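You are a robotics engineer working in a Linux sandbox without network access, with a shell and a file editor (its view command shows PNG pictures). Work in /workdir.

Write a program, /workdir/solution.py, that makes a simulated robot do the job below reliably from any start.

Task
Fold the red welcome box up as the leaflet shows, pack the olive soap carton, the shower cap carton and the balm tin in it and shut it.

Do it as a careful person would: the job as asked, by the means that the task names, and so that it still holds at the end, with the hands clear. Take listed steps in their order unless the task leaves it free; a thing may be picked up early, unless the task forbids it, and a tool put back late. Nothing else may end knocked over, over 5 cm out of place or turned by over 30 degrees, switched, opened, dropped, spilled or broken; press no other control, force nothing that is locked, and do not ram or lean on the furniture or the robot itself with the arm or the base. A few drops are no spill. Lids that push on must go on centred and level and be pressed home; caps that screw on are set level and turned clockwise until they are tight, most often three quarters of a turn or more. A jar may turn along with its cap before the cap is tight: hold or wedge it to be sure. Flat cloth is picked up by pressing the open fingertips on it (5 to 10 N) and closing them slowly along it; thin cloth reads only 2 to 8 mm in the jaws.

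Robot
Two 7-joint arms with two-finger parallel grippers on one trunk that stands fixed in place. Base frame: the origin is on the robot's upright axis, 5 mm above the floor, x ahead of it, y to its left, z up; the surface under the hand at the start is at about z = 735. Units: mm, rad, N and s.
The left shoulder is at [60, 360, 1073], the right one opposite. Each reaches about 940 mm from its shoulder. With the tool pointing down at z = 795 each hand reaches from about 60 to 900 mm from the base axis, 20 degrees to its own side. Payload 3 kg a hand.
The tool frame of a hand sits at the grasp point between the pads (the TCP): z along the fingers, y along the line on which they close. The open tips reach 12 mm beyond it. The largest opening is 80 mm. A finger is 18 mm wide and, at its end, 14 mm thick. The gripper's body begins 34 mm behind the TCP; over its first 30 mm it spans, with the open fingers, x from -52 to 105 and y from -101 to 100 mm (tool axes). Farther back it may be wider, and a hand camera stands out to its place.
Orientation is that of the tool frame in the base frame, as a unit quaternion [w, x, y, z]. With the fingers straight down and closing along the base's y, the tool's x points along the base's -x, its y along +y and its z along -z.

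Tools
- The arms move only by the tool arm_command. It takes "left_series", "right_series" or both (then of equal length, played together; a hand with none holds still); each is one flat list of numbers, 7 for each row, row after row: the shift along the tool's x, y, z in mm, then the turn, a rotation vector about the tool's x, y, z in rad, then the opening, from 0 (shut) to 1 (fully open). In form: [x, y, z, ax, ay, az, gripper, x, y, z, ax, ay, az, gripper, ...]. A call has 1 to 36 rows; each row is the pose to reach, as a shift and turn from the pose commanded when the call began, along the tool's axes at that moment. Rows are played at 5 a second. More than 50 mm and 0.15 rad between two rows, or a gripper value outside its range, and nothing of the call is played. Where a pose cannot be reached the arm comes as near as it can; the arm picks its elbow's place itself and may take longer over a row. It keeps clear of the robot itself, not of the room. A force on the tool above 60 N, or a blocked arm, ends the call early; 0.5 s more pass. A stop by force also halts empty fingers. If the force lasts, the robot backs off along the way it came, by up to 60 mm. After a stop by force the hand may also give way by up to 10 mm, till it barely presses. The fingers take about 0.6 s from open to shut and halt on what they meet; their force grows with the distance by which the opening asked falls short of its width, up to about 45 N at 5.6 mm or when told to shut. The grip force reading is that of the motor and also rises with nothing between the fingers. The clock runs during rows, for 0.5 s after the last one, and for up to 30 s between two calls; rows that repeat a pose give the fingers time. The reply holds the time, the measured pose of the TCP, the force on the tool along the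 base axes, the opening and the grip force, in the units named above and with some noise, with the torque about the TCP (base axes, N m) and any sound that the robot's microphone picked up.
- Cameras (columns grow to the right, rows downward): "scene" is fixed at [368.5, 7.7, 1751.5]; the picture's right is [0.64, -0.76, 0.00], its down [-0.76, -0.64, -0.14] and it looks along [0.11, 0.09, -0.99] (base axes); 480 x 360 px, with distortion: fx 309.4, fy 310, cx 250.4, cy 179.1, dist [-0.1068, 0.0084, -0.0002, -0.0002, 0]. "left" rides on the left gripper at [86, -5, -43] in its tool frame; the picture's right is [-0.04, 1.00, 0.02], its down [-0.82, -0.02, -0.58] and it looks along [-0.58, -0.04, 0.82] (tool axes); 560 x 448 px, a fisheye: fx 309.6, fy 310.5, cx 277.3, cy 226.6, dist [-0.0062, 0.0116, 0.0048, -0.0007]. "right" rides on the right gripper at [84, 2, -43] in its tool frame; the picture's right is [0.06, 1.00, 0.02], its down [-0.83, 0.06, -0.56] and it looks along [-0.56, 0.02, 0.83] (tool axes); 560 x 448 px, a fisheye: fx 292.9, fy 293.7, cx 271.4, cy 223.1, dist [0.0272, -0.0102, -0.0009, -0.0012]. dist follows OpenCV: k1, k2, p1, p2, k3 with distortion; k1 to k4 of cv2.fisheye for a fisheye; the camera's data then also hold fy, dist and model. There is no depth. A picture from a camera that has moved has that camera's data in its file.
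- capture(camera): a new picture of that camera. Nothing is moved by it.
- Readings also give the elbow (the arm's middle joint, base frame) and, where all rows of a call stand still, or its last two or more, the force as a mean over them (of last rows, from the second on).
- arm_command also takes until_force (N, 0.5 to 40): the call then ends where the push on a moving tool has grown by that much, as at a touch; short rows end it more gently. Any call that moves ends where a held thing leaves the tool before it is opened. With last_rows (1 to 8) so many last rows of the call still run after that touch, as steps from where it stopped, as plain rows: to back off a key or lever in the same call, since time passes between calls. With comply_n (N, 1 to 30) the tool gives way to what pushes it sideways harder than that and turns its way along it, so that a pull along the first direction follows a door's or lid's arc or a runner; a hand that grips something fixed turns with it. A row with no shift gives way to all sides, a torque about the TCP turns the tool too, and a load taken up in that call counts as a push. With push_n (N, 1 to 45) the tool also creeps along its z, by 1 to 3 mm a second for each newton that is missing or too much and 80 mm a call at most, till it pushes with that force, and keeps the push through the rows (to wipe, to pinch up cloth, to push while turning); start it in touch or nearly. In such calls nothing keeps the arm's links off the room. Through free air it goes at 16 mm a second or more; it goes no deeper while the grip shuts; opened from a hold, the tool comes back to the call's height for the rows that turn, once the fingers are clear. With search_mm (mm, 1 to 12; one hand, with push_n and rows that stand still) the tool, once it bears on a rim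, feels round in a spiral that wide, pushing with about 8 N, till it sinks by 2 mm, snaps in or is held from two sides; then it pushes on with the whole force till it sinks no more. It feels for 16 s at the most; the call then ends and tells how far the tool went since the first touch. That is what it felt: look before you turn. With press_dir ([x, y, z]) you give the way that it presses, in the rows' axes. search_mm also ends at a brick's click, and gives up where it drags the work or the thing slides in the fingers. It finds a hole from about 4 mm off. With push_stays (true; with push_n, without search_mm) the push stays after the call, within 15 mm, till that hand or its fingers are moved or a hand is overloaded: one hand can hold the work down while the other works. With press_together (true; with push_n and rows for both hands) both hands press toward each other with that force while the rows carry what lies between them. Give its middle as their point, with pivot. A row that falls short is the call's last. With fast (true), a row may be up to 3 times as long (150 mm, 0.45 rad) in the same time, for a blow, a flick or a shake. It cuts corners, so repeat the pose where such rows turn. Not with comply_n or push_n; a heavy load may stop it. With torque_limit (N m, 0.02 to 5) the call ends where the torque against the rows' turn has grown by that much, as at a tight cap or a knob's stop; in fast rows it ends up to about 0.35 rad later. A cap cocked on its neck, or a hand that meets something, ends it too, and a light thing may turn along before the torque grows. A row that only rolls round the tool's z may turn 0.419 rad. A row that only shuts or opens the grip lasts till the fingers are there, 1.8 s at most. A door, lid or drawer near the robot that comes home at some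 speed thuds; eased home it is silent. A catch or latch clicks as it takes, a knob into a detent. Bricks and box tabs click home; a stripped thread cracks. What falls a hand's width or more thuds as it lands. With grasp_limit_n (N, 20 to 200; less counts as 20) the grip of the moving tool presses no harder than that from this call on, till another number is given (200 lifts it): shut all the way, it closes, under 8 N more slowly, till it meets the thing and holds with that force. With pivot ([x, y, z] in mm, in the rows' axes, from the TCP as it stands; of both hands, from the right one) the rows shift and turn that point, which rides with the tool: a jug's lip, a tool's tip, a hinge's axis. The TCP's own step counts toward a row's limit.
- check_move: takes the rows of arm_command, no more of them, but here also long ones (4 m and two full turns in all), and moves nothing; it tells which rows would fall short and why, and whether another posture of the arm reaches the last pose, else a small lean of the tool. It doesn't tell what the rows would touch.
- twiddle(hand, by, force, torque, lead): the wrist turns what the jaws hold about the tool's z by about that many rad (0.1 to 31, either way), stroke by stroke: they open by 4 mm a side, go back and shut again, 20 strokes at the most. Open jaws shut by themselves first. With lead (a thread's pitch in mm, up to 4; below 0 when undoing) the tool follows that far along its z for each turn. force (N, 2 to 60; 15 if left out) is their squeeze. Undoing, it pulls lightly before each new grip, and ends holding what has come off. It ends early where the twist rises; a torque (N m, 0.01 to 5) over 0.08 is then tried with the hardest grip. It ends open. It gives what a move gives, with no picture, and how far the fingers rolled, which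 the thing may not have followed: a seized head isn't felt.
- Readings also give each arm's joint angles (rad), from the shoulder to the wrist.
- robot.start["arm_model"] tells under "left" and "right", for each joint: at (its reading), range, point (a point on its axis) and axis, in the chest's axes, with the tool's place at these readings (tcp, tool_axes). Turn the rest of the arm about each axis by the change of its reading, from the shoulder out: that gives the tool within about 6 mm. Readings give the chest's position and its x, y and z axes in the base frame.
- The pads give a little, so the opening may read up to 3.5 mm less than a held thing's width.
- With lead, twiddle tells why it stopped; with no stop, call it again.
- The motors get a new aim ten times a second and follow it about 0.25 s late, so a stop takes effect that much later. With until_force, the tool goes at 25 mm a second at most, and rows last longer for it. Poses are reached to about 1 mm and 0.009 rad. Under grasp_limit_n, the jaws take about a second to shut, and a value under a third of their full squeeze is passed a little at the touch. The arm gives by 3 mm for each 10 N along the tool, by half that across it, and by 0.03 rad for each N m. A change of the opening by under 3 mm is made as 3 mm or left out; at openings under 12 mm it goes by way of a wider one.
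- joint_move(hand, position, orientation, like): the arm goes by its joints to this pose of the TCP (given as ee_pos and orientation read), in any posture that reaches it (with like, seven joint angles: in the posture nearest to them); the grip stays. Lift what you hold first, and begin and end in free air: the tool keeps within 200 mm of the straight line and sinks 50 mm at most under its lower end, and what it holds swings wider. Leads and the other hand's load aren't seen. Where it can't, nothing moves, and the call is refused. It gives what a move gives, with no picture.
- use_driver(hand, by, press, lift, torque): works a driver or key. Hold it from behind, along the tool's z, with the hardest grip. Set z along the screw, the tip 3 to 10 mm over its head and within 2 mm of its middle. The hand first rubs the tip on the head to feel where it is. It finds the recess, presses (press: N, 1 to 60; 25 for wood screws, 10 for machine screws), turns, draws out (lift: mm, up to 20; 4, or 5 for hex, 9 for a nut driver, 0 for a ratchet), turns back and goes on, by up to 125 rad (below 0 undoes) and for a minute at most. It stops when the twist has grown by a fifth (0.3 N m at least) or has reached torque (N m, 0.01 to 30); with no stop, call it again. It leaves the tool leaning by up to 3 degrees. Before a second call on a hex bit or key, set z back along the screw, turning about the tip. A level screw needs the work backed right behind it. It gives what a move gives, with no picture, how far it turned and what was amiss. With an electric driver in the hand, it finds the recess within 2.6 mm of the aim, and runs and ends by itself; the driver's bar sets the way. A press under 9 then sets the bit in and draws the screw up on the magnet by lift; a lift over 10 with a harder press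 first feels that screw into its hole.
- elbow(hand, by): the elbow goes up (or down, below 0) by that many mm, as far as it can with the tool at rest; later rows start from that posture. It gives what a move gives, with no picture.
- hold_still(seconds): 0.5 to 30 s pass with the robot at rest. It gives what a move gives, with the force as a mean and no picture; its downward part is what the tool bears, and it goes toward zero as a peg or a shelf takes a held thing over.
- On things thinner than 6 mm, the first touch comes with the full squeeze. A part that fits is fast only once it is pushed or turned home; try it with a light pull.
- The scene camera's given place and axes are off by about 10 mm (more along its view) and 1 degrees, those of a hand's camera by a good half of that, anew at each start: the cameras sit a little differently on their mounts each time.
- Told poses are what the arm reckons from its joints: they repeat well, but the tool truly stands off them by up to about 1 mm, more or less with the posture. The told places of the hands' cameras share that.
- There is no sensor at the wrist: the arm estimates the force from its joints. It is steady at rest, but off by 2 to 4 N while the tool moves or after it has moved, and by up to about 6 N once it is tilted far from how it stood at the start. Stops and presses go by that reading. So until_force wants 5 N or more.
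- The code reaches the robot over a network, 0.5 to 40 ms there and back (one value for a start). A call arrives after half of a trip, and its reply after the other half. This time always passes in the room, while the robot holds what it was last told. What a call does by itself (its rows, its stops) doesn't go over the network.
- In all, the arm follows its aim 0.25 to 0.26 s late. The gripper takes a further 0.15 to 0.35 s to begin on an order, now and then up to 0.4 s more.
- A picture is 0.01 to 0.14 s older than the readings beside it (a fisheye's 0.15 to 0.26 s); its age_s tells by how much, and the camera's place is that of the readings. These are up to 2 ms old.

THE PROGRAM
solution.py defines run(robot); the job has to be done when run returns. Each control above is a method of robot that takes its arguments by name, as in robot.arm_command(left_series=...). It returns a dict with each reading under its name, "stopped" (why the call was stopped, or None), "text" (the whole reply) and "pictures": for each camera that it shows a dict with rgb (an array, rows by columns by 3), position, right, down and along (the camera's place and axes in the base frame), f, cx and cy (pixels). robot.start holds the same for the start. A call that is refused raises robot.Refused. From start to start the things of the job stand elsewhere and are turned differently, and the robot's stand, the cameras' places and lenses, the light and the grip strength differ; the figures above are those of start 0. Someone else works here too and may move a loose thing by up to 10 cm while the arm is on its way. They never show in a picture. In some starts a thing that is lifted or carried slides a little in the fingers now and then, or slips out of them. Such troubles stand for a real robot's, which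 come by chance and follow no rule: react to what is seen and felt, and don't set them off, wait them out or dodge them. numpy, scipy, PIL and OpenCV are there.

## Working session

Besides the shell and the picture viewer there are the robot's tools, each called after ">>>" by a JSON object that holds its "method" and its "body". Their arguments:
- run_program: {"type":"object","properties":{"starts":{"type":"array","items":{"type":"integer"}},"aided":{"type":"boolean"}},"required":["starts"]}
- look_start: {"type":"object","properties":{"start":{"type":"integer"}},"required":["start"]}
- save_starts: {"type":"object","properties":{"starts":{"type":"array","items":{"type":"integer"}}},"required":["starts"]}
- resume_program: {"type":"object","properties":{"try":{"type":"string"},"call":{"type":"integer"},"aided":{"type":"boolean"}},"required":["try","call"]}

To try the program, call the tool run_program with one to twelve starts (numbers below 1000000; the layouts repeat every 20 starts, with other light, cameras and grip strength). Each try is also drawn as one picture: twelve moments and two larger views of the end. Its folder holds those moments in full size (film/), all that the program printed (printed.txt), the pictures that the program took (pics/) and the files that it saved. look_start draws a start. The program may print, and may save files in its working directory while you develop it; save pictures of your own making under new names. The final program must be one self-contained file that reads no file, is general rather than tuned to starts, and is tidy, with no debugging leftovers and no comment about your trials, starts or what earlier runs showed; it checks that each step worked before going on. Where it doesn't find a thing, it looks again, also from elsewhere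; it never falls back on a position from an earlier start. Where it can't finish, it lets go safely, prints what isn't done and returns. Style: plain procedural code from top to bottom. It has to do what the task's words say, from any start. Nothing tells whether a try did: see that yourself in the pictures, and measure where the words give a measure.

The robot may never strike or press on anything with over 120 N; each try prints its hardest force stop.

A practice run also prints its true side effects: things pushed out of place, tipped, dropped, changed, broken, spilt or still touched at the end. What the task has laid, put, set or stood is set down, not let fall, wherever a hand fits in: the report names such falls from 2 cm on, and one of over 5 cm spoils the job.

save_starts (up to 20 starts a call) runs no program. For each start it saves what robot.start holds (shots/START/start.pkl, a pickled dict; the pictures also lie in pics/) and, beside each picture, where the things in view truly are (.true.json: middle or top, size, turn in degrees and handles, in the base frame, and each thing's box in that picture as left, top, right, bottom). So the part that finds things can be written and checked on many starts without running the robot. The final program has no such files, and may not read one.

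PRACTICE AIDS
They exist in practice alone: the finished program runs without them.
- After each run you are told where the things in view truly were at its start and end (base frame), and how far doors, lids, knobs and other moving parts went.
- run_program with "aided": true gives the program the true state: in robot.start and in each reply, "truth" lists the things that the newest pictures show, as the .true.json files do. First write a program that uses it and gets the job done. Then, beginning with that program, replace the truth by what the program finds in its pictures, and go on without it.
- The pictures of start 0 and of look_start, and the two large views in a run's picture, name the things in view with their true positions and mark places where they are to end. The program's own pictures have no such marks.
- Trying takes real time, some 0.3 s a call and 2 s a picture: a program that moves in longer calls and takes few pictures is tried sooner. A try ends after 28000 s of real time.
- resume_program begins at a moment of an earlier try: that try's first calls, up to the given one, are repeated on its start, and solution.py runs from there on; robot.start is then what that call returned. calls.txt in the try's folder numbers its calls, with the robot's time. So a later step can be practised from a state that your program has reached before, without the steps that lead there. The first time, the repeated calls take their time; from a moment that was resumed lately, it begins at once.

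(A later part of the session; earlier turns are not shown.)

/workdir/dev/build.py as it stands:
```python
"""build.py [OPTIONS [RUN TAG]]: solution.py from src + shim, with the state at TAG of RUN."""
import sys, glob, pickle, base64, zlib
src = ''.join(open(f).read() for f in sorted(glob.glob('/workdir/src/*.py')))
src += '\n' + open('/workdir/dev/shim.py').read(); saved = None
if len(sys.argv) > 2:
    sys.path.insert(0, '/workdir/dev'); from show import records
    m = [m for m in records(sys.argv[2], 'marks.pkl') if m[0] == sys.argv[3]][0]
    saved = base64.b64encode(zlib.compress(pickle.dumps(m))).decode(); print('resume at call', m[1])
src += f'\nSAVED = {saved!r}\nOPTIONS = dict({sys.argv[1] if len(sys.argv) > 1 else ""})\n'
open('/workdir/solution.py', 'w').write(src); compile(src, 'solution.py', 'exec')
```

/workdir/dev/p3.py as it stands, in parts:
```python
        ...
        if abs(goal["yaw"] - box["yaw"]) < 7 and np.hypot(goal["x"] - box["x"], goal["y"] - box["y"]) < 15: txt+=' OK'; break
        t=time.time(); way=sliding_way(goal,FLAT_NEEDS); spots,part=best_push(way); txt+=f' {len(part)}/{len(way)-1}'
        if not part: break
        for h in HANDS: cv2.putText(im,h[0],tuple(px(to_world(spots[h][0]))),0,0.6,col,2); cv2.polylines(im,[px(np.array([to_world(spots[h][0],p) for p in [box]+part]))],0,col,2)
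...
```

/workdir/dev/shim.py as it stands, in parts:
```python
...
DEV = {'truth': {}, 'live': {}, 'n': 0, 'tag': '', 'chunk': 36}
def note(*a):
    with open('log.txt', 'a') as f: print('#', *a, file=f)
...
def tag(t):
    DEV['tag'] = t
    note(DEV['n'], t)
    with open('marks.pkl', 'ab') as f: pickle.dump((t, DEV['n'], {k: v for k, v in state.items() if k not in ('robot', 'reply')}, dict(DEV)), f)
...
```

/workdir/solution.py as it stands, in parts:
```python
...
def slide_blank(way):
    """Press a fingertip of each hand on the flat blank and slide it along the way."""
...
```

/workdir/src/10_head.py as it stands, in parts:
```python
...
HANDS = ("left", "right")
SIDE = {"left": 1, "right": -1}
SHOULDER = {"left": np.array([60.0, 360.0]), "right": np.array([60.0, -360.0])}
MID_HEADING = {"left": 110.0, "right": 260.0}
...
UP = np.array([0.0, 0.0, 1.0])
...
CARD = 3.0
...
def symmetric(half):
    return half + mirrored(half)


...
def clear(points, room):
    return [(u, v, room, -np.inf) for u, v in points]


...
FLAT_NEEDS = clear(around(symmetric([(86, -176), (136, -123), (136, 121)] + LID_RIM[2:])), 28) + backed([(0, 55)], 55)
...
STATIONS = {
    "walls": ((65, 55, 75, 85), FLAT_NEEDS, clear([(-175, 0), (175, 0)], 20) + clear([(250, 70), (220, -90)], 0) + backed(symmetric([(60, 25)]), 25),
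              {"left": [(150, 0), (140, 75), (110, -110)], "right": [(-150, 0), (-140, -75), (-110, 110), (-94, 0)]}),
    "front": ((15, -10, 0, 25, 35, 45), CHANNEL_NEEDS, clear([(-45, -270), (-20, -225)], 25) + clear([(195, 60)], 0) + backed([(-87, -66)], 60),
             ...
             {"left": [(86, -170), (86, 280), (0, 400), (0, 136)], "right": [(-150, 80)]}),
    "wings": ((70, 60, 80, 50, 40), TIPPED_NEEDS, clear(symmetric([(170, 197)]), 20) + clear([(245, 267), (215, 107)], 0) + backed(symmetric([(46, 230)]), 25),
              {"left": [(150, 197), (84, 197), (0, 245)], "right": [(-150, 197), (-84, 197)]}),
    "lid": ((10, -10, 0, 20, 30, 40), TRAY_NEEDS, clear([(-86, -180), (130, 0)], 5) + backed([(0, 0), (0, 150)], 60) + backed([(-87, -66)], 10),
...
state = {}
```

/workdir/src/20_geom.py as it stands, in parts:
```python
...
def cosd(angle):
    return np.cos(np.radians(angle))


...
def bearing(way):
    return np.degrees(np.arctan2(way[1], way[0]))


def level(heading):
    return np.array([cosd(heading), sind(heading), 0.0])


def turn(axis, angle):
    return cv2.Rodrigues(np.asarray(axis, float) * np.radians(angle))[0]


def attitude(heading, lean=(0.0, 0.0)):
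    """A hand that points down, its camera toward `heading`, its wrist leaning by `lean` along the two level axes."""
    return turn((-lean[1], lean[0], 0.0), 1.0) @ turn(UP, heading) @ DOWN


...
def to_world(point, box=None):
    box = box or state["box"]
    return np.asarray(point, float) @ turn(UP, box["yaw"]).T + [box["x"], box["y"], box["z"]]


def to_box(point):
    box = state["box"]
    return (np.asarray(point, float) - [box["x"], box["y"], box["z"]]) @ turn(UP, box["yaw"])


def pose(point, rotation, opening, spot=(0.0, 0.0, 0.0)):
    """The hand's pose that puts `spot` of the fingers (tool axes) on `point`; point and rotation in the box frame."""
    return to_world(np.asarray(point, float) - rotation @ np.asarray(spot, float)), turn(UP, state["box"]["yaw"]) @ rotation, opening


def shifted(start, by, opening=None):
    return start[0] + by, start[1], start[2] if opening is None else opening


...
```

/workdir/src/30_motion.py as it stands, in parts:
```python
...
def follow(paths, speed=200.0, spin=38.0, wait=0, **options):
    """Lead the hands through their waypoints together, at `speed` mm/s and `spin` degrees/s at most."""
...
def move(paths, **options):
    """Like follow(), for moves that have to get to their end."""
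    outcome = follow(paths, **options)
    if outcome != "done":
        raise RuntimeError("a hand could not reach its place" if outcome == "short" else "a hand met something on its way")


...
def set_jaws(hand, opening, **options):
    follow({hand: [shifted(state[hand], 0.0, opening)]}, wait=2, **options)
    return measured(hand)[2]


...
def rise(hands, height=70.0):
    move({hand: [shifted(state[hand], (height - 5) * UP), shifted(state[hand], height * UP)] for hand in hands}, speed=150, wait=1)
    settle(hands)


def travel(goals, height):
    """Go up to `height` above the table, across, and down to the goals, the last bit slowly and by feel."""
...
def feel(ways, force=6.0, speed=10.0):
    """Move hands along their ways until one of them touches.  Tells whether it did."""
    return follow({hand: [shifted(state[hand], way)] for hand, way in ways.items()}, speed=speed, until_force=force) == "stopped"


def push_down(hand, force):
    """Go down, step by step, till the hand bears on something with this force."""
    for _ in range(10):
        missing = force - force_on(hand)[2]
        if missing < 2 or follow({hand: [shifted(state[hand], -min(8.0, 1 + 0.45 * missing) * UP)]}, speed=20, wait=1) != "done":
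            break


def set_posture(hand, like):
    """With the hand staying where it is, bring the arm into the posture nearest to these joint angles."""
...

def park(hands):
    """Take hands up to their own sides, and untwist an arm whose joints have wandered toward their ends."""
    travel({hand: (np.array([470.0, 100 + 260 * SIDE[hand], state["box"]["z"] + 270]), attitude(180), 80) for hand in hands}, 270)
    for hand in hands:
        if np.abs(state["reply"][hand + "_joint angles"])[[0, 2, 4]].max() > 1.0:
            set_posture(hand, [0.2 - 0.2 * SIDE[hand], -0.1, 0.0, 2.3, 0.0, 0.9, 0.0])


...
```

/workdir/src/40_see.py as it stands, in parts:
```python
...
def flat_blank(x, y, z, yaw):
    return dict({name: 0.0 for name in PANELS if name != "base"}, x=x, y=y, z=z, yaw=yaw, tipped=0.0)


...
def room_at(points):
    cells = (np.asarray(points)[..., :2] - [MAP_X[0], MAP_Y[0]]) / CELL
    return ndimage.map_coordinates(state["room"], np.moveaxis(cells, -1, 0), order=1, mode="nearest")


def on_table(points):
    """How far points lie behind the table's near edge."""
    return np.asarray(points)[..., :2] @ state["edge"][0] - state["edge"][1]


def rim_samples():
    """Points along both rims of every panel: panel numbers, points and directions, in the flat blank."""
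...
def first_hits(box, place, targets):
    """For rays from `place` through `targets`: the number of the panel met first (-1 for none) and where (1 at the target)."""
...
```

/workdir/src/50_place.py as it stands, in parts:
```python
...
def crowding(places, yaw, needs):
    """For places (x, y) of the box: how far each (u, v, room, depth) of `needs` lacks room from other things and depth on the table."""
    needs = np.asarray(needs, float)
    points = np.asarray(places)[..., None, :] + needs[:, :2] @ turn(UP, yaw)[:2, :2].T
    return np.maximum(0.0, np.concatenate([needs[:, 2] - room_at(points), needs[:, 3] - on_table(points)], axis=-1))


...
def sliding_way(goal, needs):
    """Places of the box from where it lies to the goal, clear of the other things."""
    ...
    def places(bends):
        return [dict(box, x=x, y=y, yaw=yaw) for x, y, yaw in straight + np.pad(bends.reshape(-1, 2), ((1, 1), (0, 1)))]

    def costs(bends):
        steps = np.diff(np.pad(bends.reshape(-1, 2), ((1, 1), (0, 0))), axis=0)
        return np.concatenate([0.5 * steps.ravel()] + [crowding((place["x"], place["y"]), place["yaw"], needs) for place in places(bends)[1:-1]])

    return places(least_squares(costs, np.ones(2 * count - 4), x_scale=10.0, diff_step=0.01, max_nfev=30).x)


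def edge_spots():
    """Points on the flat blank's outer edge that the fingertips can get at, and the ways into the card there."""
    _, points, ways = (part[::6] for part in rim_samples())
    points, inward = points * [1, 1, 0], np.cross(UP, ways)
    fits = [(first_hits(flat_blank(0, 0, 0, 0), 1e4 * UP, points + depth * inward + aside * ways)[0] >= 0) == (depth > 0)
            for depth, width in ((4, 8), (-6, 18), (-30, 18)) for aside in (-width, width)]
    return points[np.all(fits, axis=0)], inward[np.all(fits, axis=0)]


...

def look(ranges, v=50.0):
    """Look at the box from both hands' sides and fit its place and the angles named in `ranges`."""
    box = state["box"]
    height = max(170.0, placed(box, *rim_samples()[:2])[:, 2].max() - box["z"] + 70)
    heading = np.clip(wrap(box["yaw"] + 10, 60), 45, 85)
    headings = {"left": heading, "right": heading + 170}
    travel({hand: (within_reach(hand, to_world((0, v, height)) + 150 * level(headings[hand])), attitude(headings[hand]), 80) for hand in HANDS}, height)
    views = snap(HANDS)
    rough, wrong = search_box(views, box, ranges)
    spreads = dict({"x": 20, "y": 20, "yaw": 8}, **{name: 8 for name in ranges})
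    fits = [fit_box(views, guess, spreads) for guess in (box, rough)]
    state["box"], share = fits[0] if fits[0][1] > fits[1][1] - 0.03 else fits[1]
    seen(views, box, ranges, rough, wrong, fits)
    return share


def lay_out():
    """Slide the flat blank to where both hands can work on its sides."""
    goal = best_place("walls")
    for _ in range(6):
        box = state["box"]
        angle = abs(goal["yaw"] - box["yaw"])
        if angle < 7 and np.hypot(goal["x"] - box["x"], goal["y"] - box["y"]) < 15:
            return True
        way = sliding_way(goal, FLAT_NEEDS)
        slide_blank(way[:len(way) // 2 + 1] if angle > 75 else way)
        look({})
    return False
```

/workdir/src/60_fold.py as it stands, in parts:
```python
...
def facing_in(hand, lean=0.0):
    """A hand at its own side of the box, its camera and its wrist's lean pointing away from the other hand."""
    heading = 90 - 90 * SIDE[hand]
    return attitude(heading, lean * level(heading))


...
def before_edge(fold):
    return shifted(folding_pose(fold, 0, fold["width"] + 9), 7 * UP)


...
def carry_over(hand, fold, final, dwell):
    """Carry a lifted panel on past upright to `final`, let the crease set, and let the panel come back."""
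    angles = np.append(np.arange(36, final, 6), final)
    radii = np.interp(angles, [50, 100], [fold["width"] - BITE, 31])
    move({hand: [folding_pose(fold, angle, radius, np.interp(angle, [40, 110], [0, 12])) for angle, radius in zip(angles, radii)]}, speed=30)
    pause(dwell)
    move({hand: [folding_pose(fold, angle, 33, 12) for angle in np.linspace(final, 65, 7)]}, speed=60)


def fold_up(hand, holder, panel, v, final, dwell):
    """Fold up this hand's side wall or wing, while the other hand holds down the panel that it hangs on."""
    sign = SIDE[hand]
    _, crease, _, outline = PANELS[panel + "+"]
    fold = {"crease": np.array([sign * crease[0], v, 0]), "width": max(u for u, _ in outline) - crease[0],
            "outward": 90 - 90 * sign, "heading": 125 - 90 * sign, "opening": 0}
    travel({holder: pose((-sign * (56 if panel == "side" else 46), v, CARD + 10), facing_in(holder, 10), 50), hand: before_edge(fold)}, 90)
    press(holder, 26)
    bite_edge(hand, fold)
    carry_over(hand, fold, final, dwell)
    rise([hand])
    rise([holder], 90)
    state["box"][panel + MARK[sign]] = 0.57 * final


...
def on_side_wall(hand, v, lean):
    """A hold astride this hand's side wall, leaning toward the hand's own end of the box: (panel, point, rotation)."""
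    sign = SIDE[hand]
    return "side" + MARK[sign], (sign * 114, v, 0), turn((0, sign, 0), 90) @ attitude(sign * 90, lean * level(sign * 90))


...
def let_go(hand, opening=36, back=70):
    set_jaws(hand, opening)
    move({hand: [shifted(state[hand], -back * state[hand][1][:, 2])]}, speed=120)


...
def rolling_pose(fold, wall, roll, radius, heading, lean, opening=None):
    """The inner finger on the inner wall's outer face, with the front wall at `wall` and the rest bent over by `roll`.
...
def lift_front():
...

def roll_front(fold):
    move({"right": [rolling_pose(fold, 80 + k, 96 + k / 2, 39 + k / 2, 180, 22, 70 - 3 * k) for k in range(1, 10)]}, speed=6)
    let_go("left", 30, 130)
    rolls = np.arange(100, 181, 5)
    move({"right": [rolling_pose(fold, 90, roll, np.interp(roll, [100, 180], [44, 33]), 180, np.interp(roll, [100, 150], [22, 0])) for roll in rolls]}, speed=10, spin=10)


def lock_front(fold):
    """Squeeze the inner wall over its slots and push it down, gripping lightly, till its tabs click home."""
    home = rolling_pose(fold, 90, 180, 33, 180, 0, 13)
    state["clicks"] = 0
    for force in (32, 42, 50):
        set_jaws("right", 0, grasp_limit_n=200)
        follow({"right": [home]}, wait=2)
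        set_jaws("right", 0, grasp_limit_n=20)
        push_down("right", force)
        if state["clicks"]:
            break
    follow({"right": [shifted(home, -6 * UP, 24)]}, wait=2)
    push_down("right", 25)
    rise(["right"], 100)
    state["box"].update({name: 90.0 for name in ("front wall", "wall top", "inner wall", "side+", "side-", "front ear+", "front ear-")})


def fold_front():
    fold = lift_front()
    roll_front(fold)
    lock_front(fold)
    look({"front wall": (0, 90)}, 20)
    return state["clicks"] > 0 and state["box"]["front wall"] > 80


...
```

View /workdir/tmp/a.png

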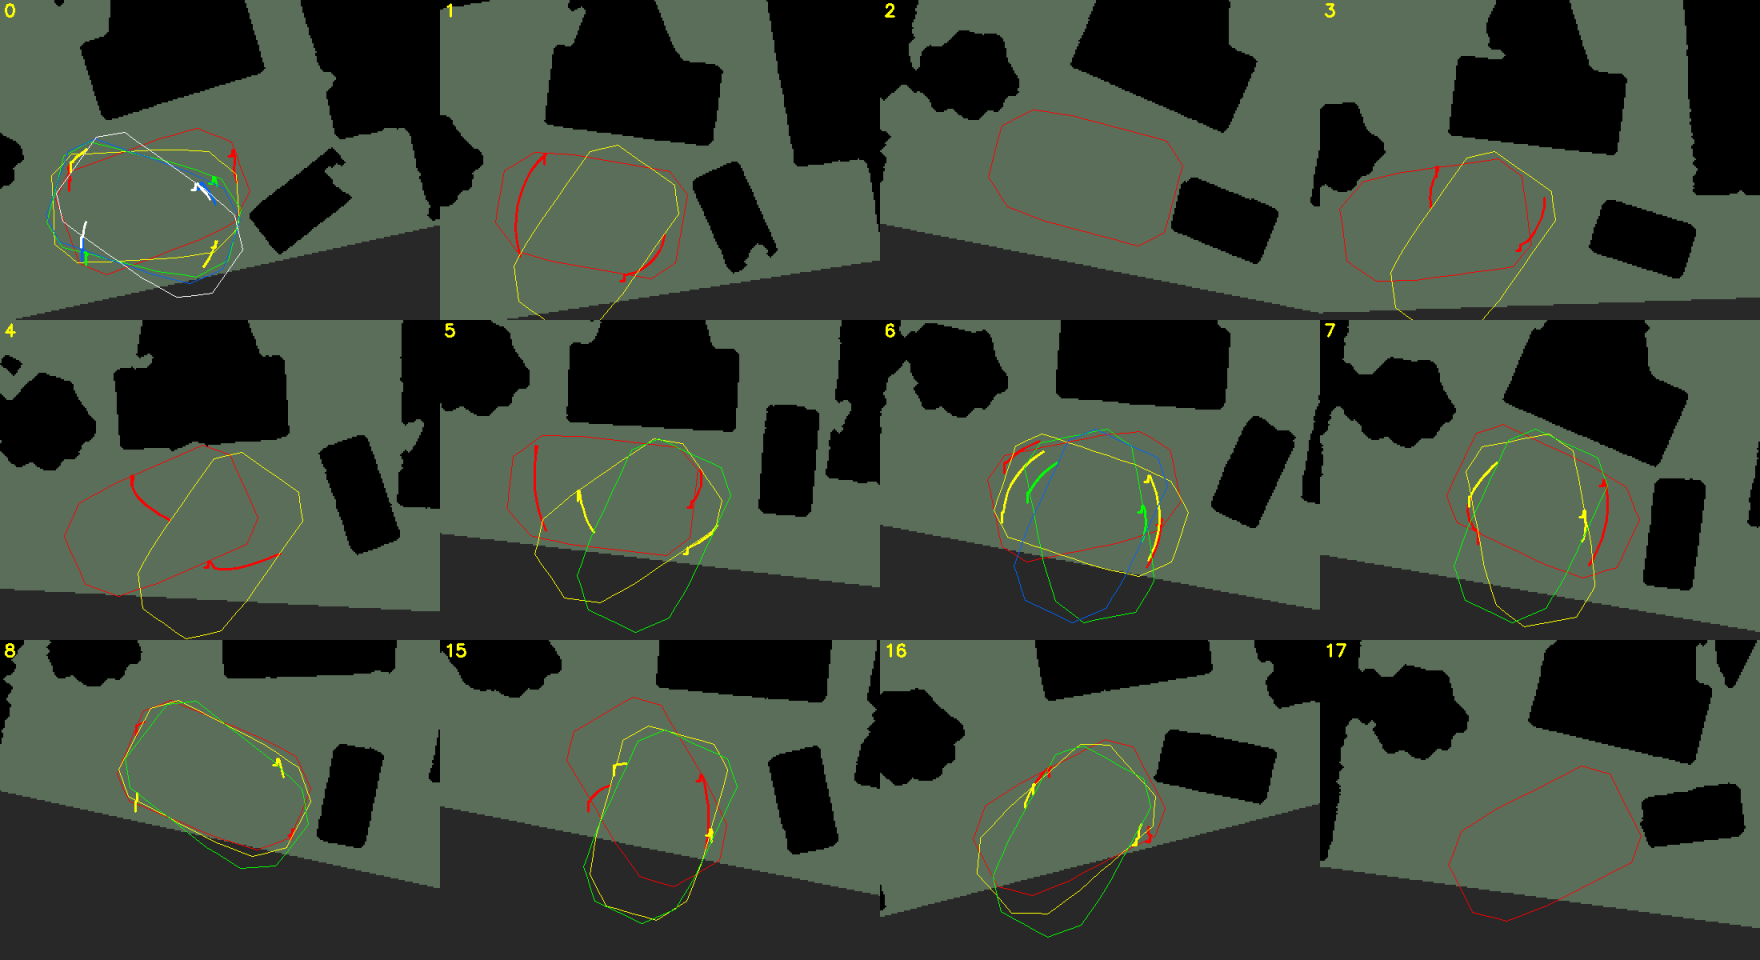

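```bash
cd /workdir && python3 - <<'E'
p='src/50_place.py'; s=open(p).read()
a=s.index('def edge_spots():'); b=s.index('def look(')
s=s[:a]+'''def pushing_spots():
    """Where fingertips can move the flat blank: points, the ways into the card there, and which lie on its edge and not on its face."""
    _, points, ways = (part[::6] for part in rim_samples())
    points, inward = points * [1, 1, 0], np.cross(UP, ways)
    free = np.all([(first_hits(flat_blank(0, 0, 0, 0), 1e4 * UP, points + depth * inward + aside * ways)[0] >= 0) == (depth > 0)
                   for depth, width in ((4, 8), (-6, 18), (-30, 18)) for aside in (-width, width)], axis=0)
    points, inward = points[free], inward[free]
    return np.vstack([points, points + 22 * inward]), np.vstack([inward, inward]), np.repeat([True, False], len(points))


def pushing_heading(hand, inward):
    """In the box frame: the heading at which the hand lies along an edge, its camera away from the other hand."""
    usual = 180 - 45 * SIDE[hand] - state["box"]["yaw"]
    return (bearing(inward) - usual + 90) % 180 + usual - 90


def can_push(hand, point, inward, place):
    heading = pushing_heading(hand, inward)
    parts = to_world(point - 12 * inward + [[0, 0, 0], 110 * level(heading), 105 * level(heading + 90), 105 * level(heading - 90)], place)
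    in_reach = 320 < np.linalg.norm(parts[0, :2] - SHOULDER[hand]) < 770 and abs(heading + place["yaw"] - MID_HEADING[hand]) < 135
    return in_reach and on_table(parts[0]) > 12 and np.all(room_at(parts) > [22, -15, -15, -15])


def stays_on(spots, before, after):
    """For each pair of spots: whether fingers there take the blank from one place to the next without sliding along its edge."""
    points, inward, on_edge = spots
    middle, gyration = np.array([0.0, 50.0, 0.0]), 135.0
    push = (to_world(middle, after) - to_world(middle, before)) @ turn(UP, before["yaw"])
    twist = gyration * np.radians(after["yaw"] - before["yaw"])
    between, half = (points[:, None] + points) / 2 - middle, (points[:, None] - points) / 2
    length = np.linalg.norm(half, axis=-1, keepdims=True) + 1
    couple = np.cross(UP, half) * (gyration * twist - np.cross(between, push)[..., 2:]) / (2 * length ** 2)
    squeezes = np.linspace(-0.9, 0.9, 19)[:, None, None, None] * np.hypot(np.linalg.norm(push), twist) * half / length
    shares = couple + squeezes * np.outer(on_edge, on_edge)[..., None]
    left, right = (np.sum(force * way, axis=-1) > cosd(24) * np.linalg.norm(force, axis=-1)
                   for force, way in ((push / 2 + shares, inward[:, None]), (push / 2 - shares, inward)))
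    return np.any((left | ~on_edge[:, None]) & (right | ~on_edge), axis=0)


def best_push(way):
    """Each hand's spot for moving the blank far along its way, and the places gone through.  Fingers on its face may slip."""
    spots = points, inward, on_edge = pushing_spots()
    apart = points[:, None] - points
    going, steps = np.linalg.norm(apart, axis=-1) > 220, -1
    for before, place in zip([None] + way, way):
        going = going & np.outer(*([can_push(hand, *spot, place) for spot in zip(points, inward)] for hand in HANDS))
        going &= apart @ level(100 - place["yaw"]) > 130
        if before:
            going &= stays_on(spots, before, place)
        steps = steps + going
    sureness = np.where(on_edge, 1.0, 0.45)
    pair = np.unravel_index(np.argmax((steps + 0.2 * ndimage.uniform_filter(1.0 * steps)) * np.outer(sureness, sureness)), steps.shape)
    return {hand: [part[index] for part in spots] for hand, index in zip(HANDS, pair)}, way[:steps[pair] + 1]


def push_blank(spots, way):
    """Set the fingertips down at their spots and move the blank along the way."""
    if len(way) < 2:
        raise RuntimeError("the hands have no room to move the blank")
    rotations = {hand: attitude(pushing_heading(hand, inward)) for hand, (_, inward, _) in spots.items()}
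    travel({hand: pose(point - 15 * on_edge * inward + 12 * UP, rotations[hand], 0) for hand, (point, inward, on_edge) in spots.items()}, 120)
    paths = {}
    for hand, (point, inward, on_edge) in spots.items():
        if not feel({hand: -22 * UP}):
            raise RuntimeError("the table was not felt")
        tip = point - 8.5 * on_edge * inward + (to_box(state[hand][0])[2] - (1 if on_edge else 3)) * UP
        tips = [tip] * len(way) + [tip + 4 * UP - 6 * on_edge * inward]
        paths[hand] = [(to_world(tip, place), turn(UP, place["yaw"]) @ rotations[hand], 0) for tip, place in zip(tips, way + way[-1:])]
    note('push', [(np.round(p[:2]).tolist(), bool(e)) for p, _, e in spots.values()], round(way[-1]['yaw'] - way[0]['yaw']))
    move(paths, speed=50)
    state["box"] = way[-1]
    rise(HANDS)


'''+s[b:]
s=s.replace('''        angle = abs(goal["yaw"] - box["yaw"])
        if angle < 7 and''','''        if abs(goal["yaw"] - box["yaw"]) < 5 and''')
s=s.replace('''        way = sliding_way(goal, FLAT_NEEDS)
        slide_blank(way[:len(way) // 2 + 1] if angle > 75 else way)
''','''        push_blank(*best_push(sliding_way(goal, FLAT_NEEDS)))
''')
s=s.replace('''        steps = np.diff(np.pad(bends.reshape(-1, 2), ((1, 1), (0, 0))), axis=0)
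        return np.concatenate([0.5 * steps.ravel()] + [crowding((place["x"], place["y"]), place["yaw"], needs) for place in places(bends)[1:-1]])
''','''        steps = np.diff(np.pad(bends.reshape(-1, 2), ((1, 1), (0, 0))), axis=0)
        lacks = np.array([crowding((place["x"], place["y"]), place["yaw"], needs) for place in places(bends)])
        borne = np.linspace(lacks[0].max(), lacks[-1].max(), count)[:, None]
        return np.concatenate([0.5 * steps.ravel(), np.diff(steps, axis=0).ravel(), np.maximum(lacks - borne, 0).ravel()])
''')
open(p,'w').write(s)
p='dev/p3.py'; s=open(p).read()
s=s.replace('edge_spots','pushing_spots').replace("txt+=f' {len(part)}/{len(way)-1}'","txt+=f' {len(part)-1}/{len(way)-1}'+''.join('E' if v[2] else 't' for v in spots.values())").replace('if not part','if len(part)<2')
open(p,'w').write(s)
E
python3 dev/p3.py
```

```text
112
0 (495,365,-160)->(510,236,-295): 3/23EE 4/21EE 11/18Et 5/9EE 5/5EE 0.2
1 (469,268,-10)->(454,284,55): 11/11EE OK 0.4
2 (559,135,-15)->(542,156,65): 7/13Et 7/7EE OK 0.3
3 (462,357,8)->(438,292,55): 10/10EE OK 0.4
4 (525,250,24)->(486,124,55): 10/10EE OK 0.5
5 (572,239,-7)->(518,148,65): 13/14EE OK 0.6
6 (564,240,-168)->(542,156,-295): 8/21EE 8/14EE 7/7EE OK 0.3
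7 (574,187,155)->(542,156,65): 9/15EE 8/8EE OK 0.3
8 (687,211,158)->(614,108,75): 4/16EE 2/13EE 6/11EE 3/6EE 3/4EE 0.2
15 (673,202,120)->(590,132,65): 12/12EE OK 0.4
16 (585,182,28)->(550,196,65): 8/8EE OK 0.4
17 (519,92,27)->(542,156,65): 9/9EE OK 0.3
```

View /workdir/tmp/a.png

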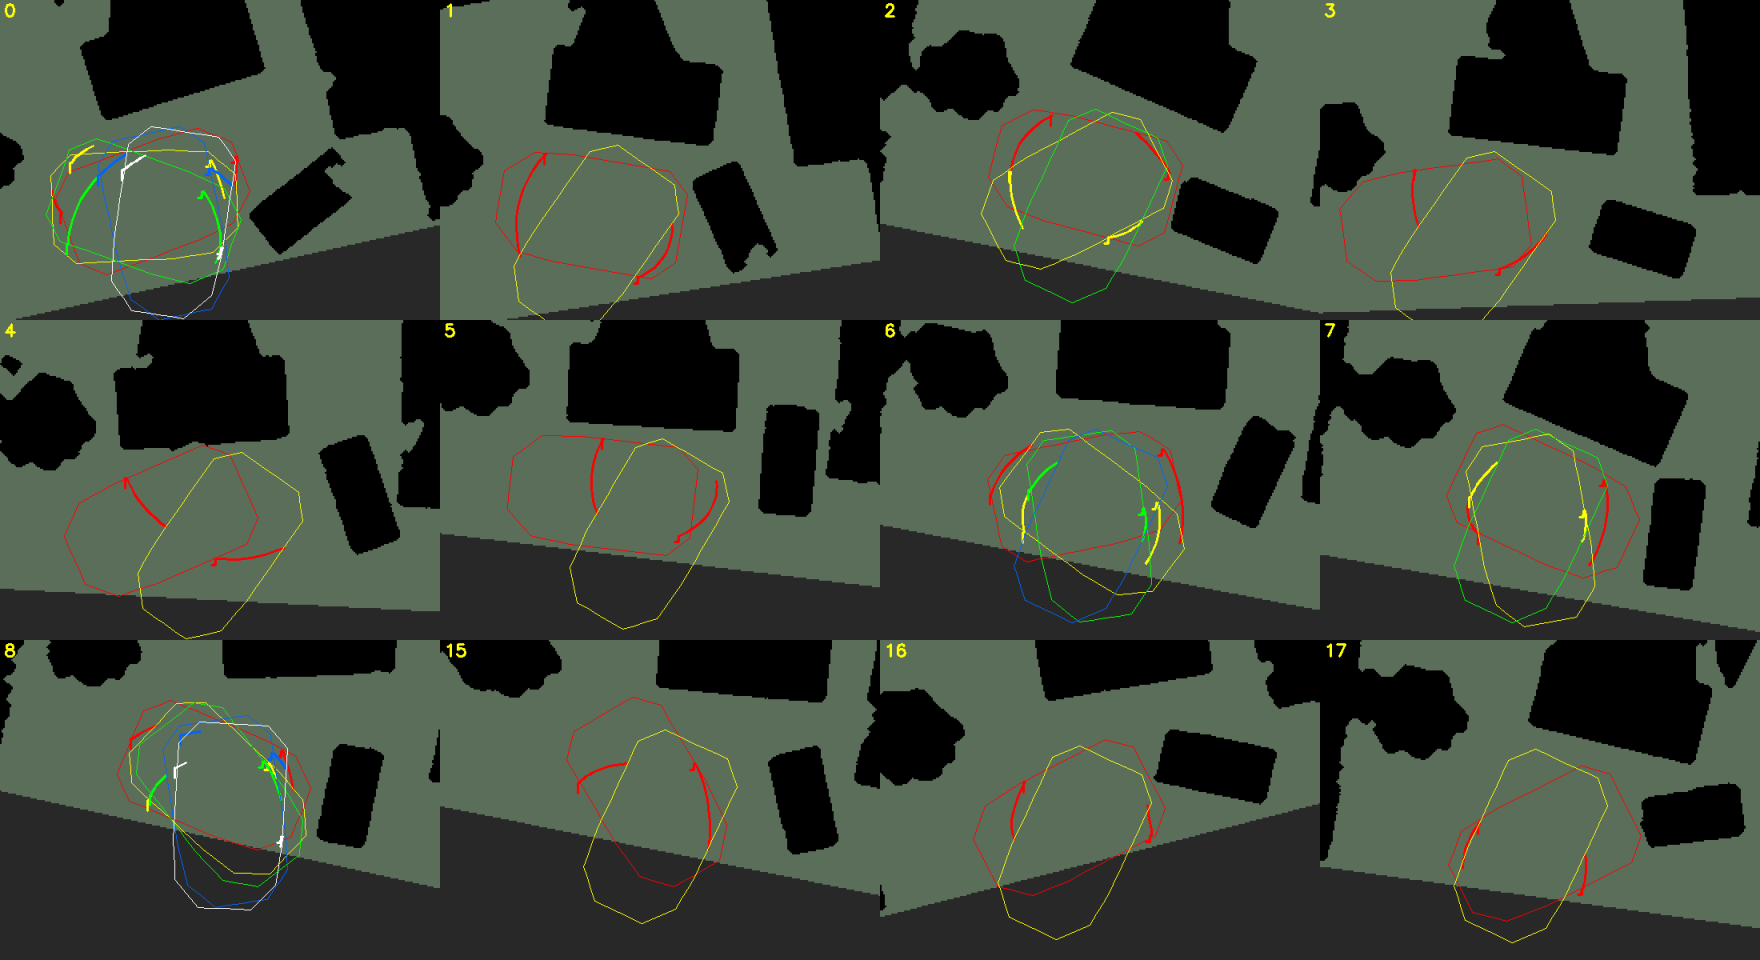

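```bash
cd /workdir && python3 - <<'E'
def sub(p,*pairs):
    s=open(p).read()
    for a,b in zip(pairs[::2],pairs[1::2]):
        assert a in s,(p,a); s=s.replace(a,b)
    open(p,'w').write(s)
open('dev/ed.py','w').write('''def sub(p,*pairs):
    import glob
    p=glob.glob('/workdir/src/'+p+'*')[0] if p[0].isdigit() else p
    s=open(p).read()
    for a,b in zip(pairs[::2],pairs[1::2]):
        assert a in s,(p,a); s=s.replace(a,b)
    open(p,'w').write(s)
def swap(p,first,nxt,text):
    import glob
    p=glob.glob('/workdir/src/'+p+'*')[0] if p[0].isdigit() else p
    s=open(p).read(); a=s.index(first); b=s.index(nxt,a+1) if nxt else len(s)
    open(p,'w').write(s[:a]+text+s[b:])
''')
sub('src/50_place.py','for _ in range(6):\n        box','for _ in range(10):\n        box',
 '''for hand in HANDS}, height)
    views''','''for hand in HANDS}, height)
    untwist(HANDS)
    views''')
sub('src/30_motion.py','''def park(hands):
    """Take hands up to their own sides, and untwist an arm whose joints have wandered toward their ends."""
    travel({hand: (np.array([470.0, 100 + 260 * SIDE[hand], state["box"]["z"] + 270]), attitude(180), 80) for hand in hands}, 270)
    for hand in hands:
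        if np.abs(state["reply"][hand + "_joint angles"])[[0, 2, 4]].max() > 1.0:
            set_posture(hand, [0.2 - 0.2 * SIDE[hand], -0.1, 0.0, 2.3, 0.0, 0.9, 0.0])
''','''def untwist(hands):
    """Bring arms whose joints have wandered toward their ends back into their usual posture."""
    for hand in hands:
        angles = state["reply"][hand + "_joint angles"]
        usual = [0.3 - 0.3 * SIDE[hand], 0.1, 0.0, angles[3], 0.0, angles[5], angles[6]]
        if np.abs(np.subtract(angles, usual))[[0, 2, 4]].max() > 0.9:
            set_posture(hand, usual)


def park(hands):
    """Take hands up to their own sides."""
    travel({hand: (np.array([470.0, 100 + 260 * SIDE[hand], state["box"]["z"] + 270]), attitude(180), 80) for hand in hands}, 270)
    untwist(hands)
''')
sub('src/60_fold.py','"heading": 125 - 90 * sign, "opening": 0}','"heading": 55 - 90 * sign, "opening": 72}',
 '[40, 110], [0, 12])','[40, 110], [0, 15])','angle, 33, 12)','angle, 33, 15)',
 '''    travel({holder: pose((-sign * (56 if panel == "side" else 46), v, CARD + 10), facing_in(holder, 10), 50), hand: before_edge(fold)}, 90)''',
 '''    aside, lean = (56, 10) if panel == "side" else (44, 15)
    travel({holder: pose((-sign * aside, v, CARD + 10), facing_in(holder, lean), 50), hand: before_edge(fold)}, 90)''',
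 '''leaning toward the hand's own end of the box:''','''leaning toward the lid:''','attitude(sign * 90, lean * level(sign * 90))','attitude(90, (0, lean))',
 '''    fold = lift_front()
    roll_front(fold)
''','''    fold = resumed('roll') or lift_front()
    keep('roll', fold)
    roll_front(fold)
''')
sub('src/10_head.py','''clear([(-175, 0), (175, 0)], 20) + clear([(250, 70), (220, -90)], 0)''','''clear([(-215, -65), (215, 65), (-175, 0)], 15) + clear([(276, -31), (242, 117), (220, -90)], -15)''',
 '''{"left": [(150, 0), (140, 75), (110, -110)], "right": [(-150, 0), (-140, -75), (-110, 110), (-94, 0)]}''','''{"left": [(180, 35), (140, 75), (110, -110)], "right": [(-130, -35), (-110, -110), (-110, 110), (-94, 0)]}''',
 '''clear(symmetric([(170, 197)]), 20) + clear([(245, 267), (215, 107)], 0)''','''clear([(-204, 132), (204, 262), (-165, 197)], 15) + clear([(265, 166), (231, 314)], -15)''',
 '''{"left": [(150, 197), (84, 197), (0, 245)], "right": [(-150, 197), (-84, 197)]}''','''{"left": [(170, 230), (110, 230), (0, 245)], "right": [(-170, 165), (-100, 165)]}''')
open('dev/shim.py','a').write('''def keep(name, value):
    DEV['kept'] = (name, value); t = DEV['tag']; tag(t + ' ' + name); DEV['tag'] = t; DEV['kept'] = None
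def resumed(name):
    k = DEV.get('kept'); DEV['kept'] = None
    return k[1] if k and k[0] == name else None
''')
E
python3 dev/p1.py; python3 dev/build.py "tolerate=1,until='fold_front'"
```

```text
0 walls(486,268,55)c56 front(462,292,-10)c128 back(526,172,5)c37 wings(646,76,40)c90 lid(486,164,-10)c133
1 walls(454,284,55)c82 front(422,260,-10)c72 back(454,172,-10)c94 wings(558,204,40)c386 lid(502,164,-10)c132
2 walls(534,196,65)c20 front(502,228,-10)c88 back(526,164,5)c36 wings(718,116,70)c19 lid(534,100,-10)c96
3 walls(438,292,55)c105 front(414,236,-10)c68 back(438,132,-10)c90 wings(542,204,40)c472 lid(478,140,-10)c132
4 walls(486,100,55)c35 front(470,140,15)c12 back(486,100,-10)c44 wings(598,-28,40)c105 lid(550,12,0)c73
5 walls(518,140,65)c16 front(550,148,0)c81 back(526,164,5)c36 wings(662,4,80)c97 lid(582,-4,0)c49
6 walls(542,124,65)c10 front(510,164,15)c30 back(526,164,5)c36 wings(710,20,70)c6 lid(582,-36,0)c47
7 walls(534,132,65)c10 front(470,172,15)c17 back(526,164,5)c36 wings(702,180,70)c65 lid(558,60,0)c68
8 walls(614,132,65)c132 front(606,164,25)c551 back(598,116,-10)c183 wings(766,60,70)c2 lid(574,-4,0)c51
15 walls(582,92,65)c42 front(574,156,25)c284 back(566,100,-10)c104 wings(758,12,70)c0 lid(574,12,0)c54
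16 walls(550,196,65)c27 front(606,220,-10)c343 back(534,172,5)c38 wings(750,108,70)c9 lid(582,84,10)c135
17 walls(542,124,65)c10 front(486,180,15)c22 back(526,164,5)c36 wings(686,36,70)c24 lid(582,-12,0)c49
```

```bash
cd /workdir && python3 - <<'E'
import sys; sys.path.insert(0,'dev')
from ed import *
swap('60','def roll_front(fold):','def fold_front():','''def astride_front(fold, opening, height):
    return pose(fold["crease"] + [8.5, 52.4 + opening / 2, height], attitude(180), opening)


def roll_front(fold):
    """Roll the inner wall down over the ears, and take it and the front wall deep into the jaws."""
    move({"right": [rolling_pose(fold, 80 + k, 96 + k / 2, 39 + k / 2, 180, 22, 70 - 3 * k) for k in range(1, 10)]}, speed=6)
    let_go("left", 30, 130)
    move({"right": [rolling_pose(fold, 90, roll, radius, 180, lean) for roll, radius, lean in np.linspace((100, 44, 22), (150, 37, 0), 11)]}, speed=10, spin=10)
    move({"right": [astride_front(fold, *stage) for stage in ((32, 24), (38, 20), (40, 12))]}, speed=10, wait=2)
    move({"right": [astride_front(fold, opening, 12) for opening in range(36, 11, -4)]}, speed=5)


def lock_front(fold):
    """Squeeze the inner wall over its slots and push it down, gripping lightly, till its tabs click home."""
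    for force in (32, 42, 50):
        set_jaws("right", 0, grasp_limit_n=200)
        follow({"right": [astride_front(fold, 13, 12)]}, wait=2)
        set_jaws("right", 0, grasp_limit_n=20)
        push_down("right", force)
        if state["clicks"]:
            break
    follow({"right": [astride_front(fold, 20, 12)]}, wait=2)
    push_down("right", 25)
    follow({"right": [shifted(astride_front(fold, 40, 14), 0.0, 60)]}, wait=2)
    rise(["right"], 100)
    state["box"].update({name: 90.0 for name in ("front wall", "wall top", "inner wall", "side+", "side-", "front ear+", "front ear-")})


''')
sub('60','''    roll_front(fold)
    lock''','''    state["clicks"] = 0
    roll_front(fold)
    lock''')
E
python3 dev/build.py "tolerate=0,until='fold_front'"
```

```text
(no output)
```

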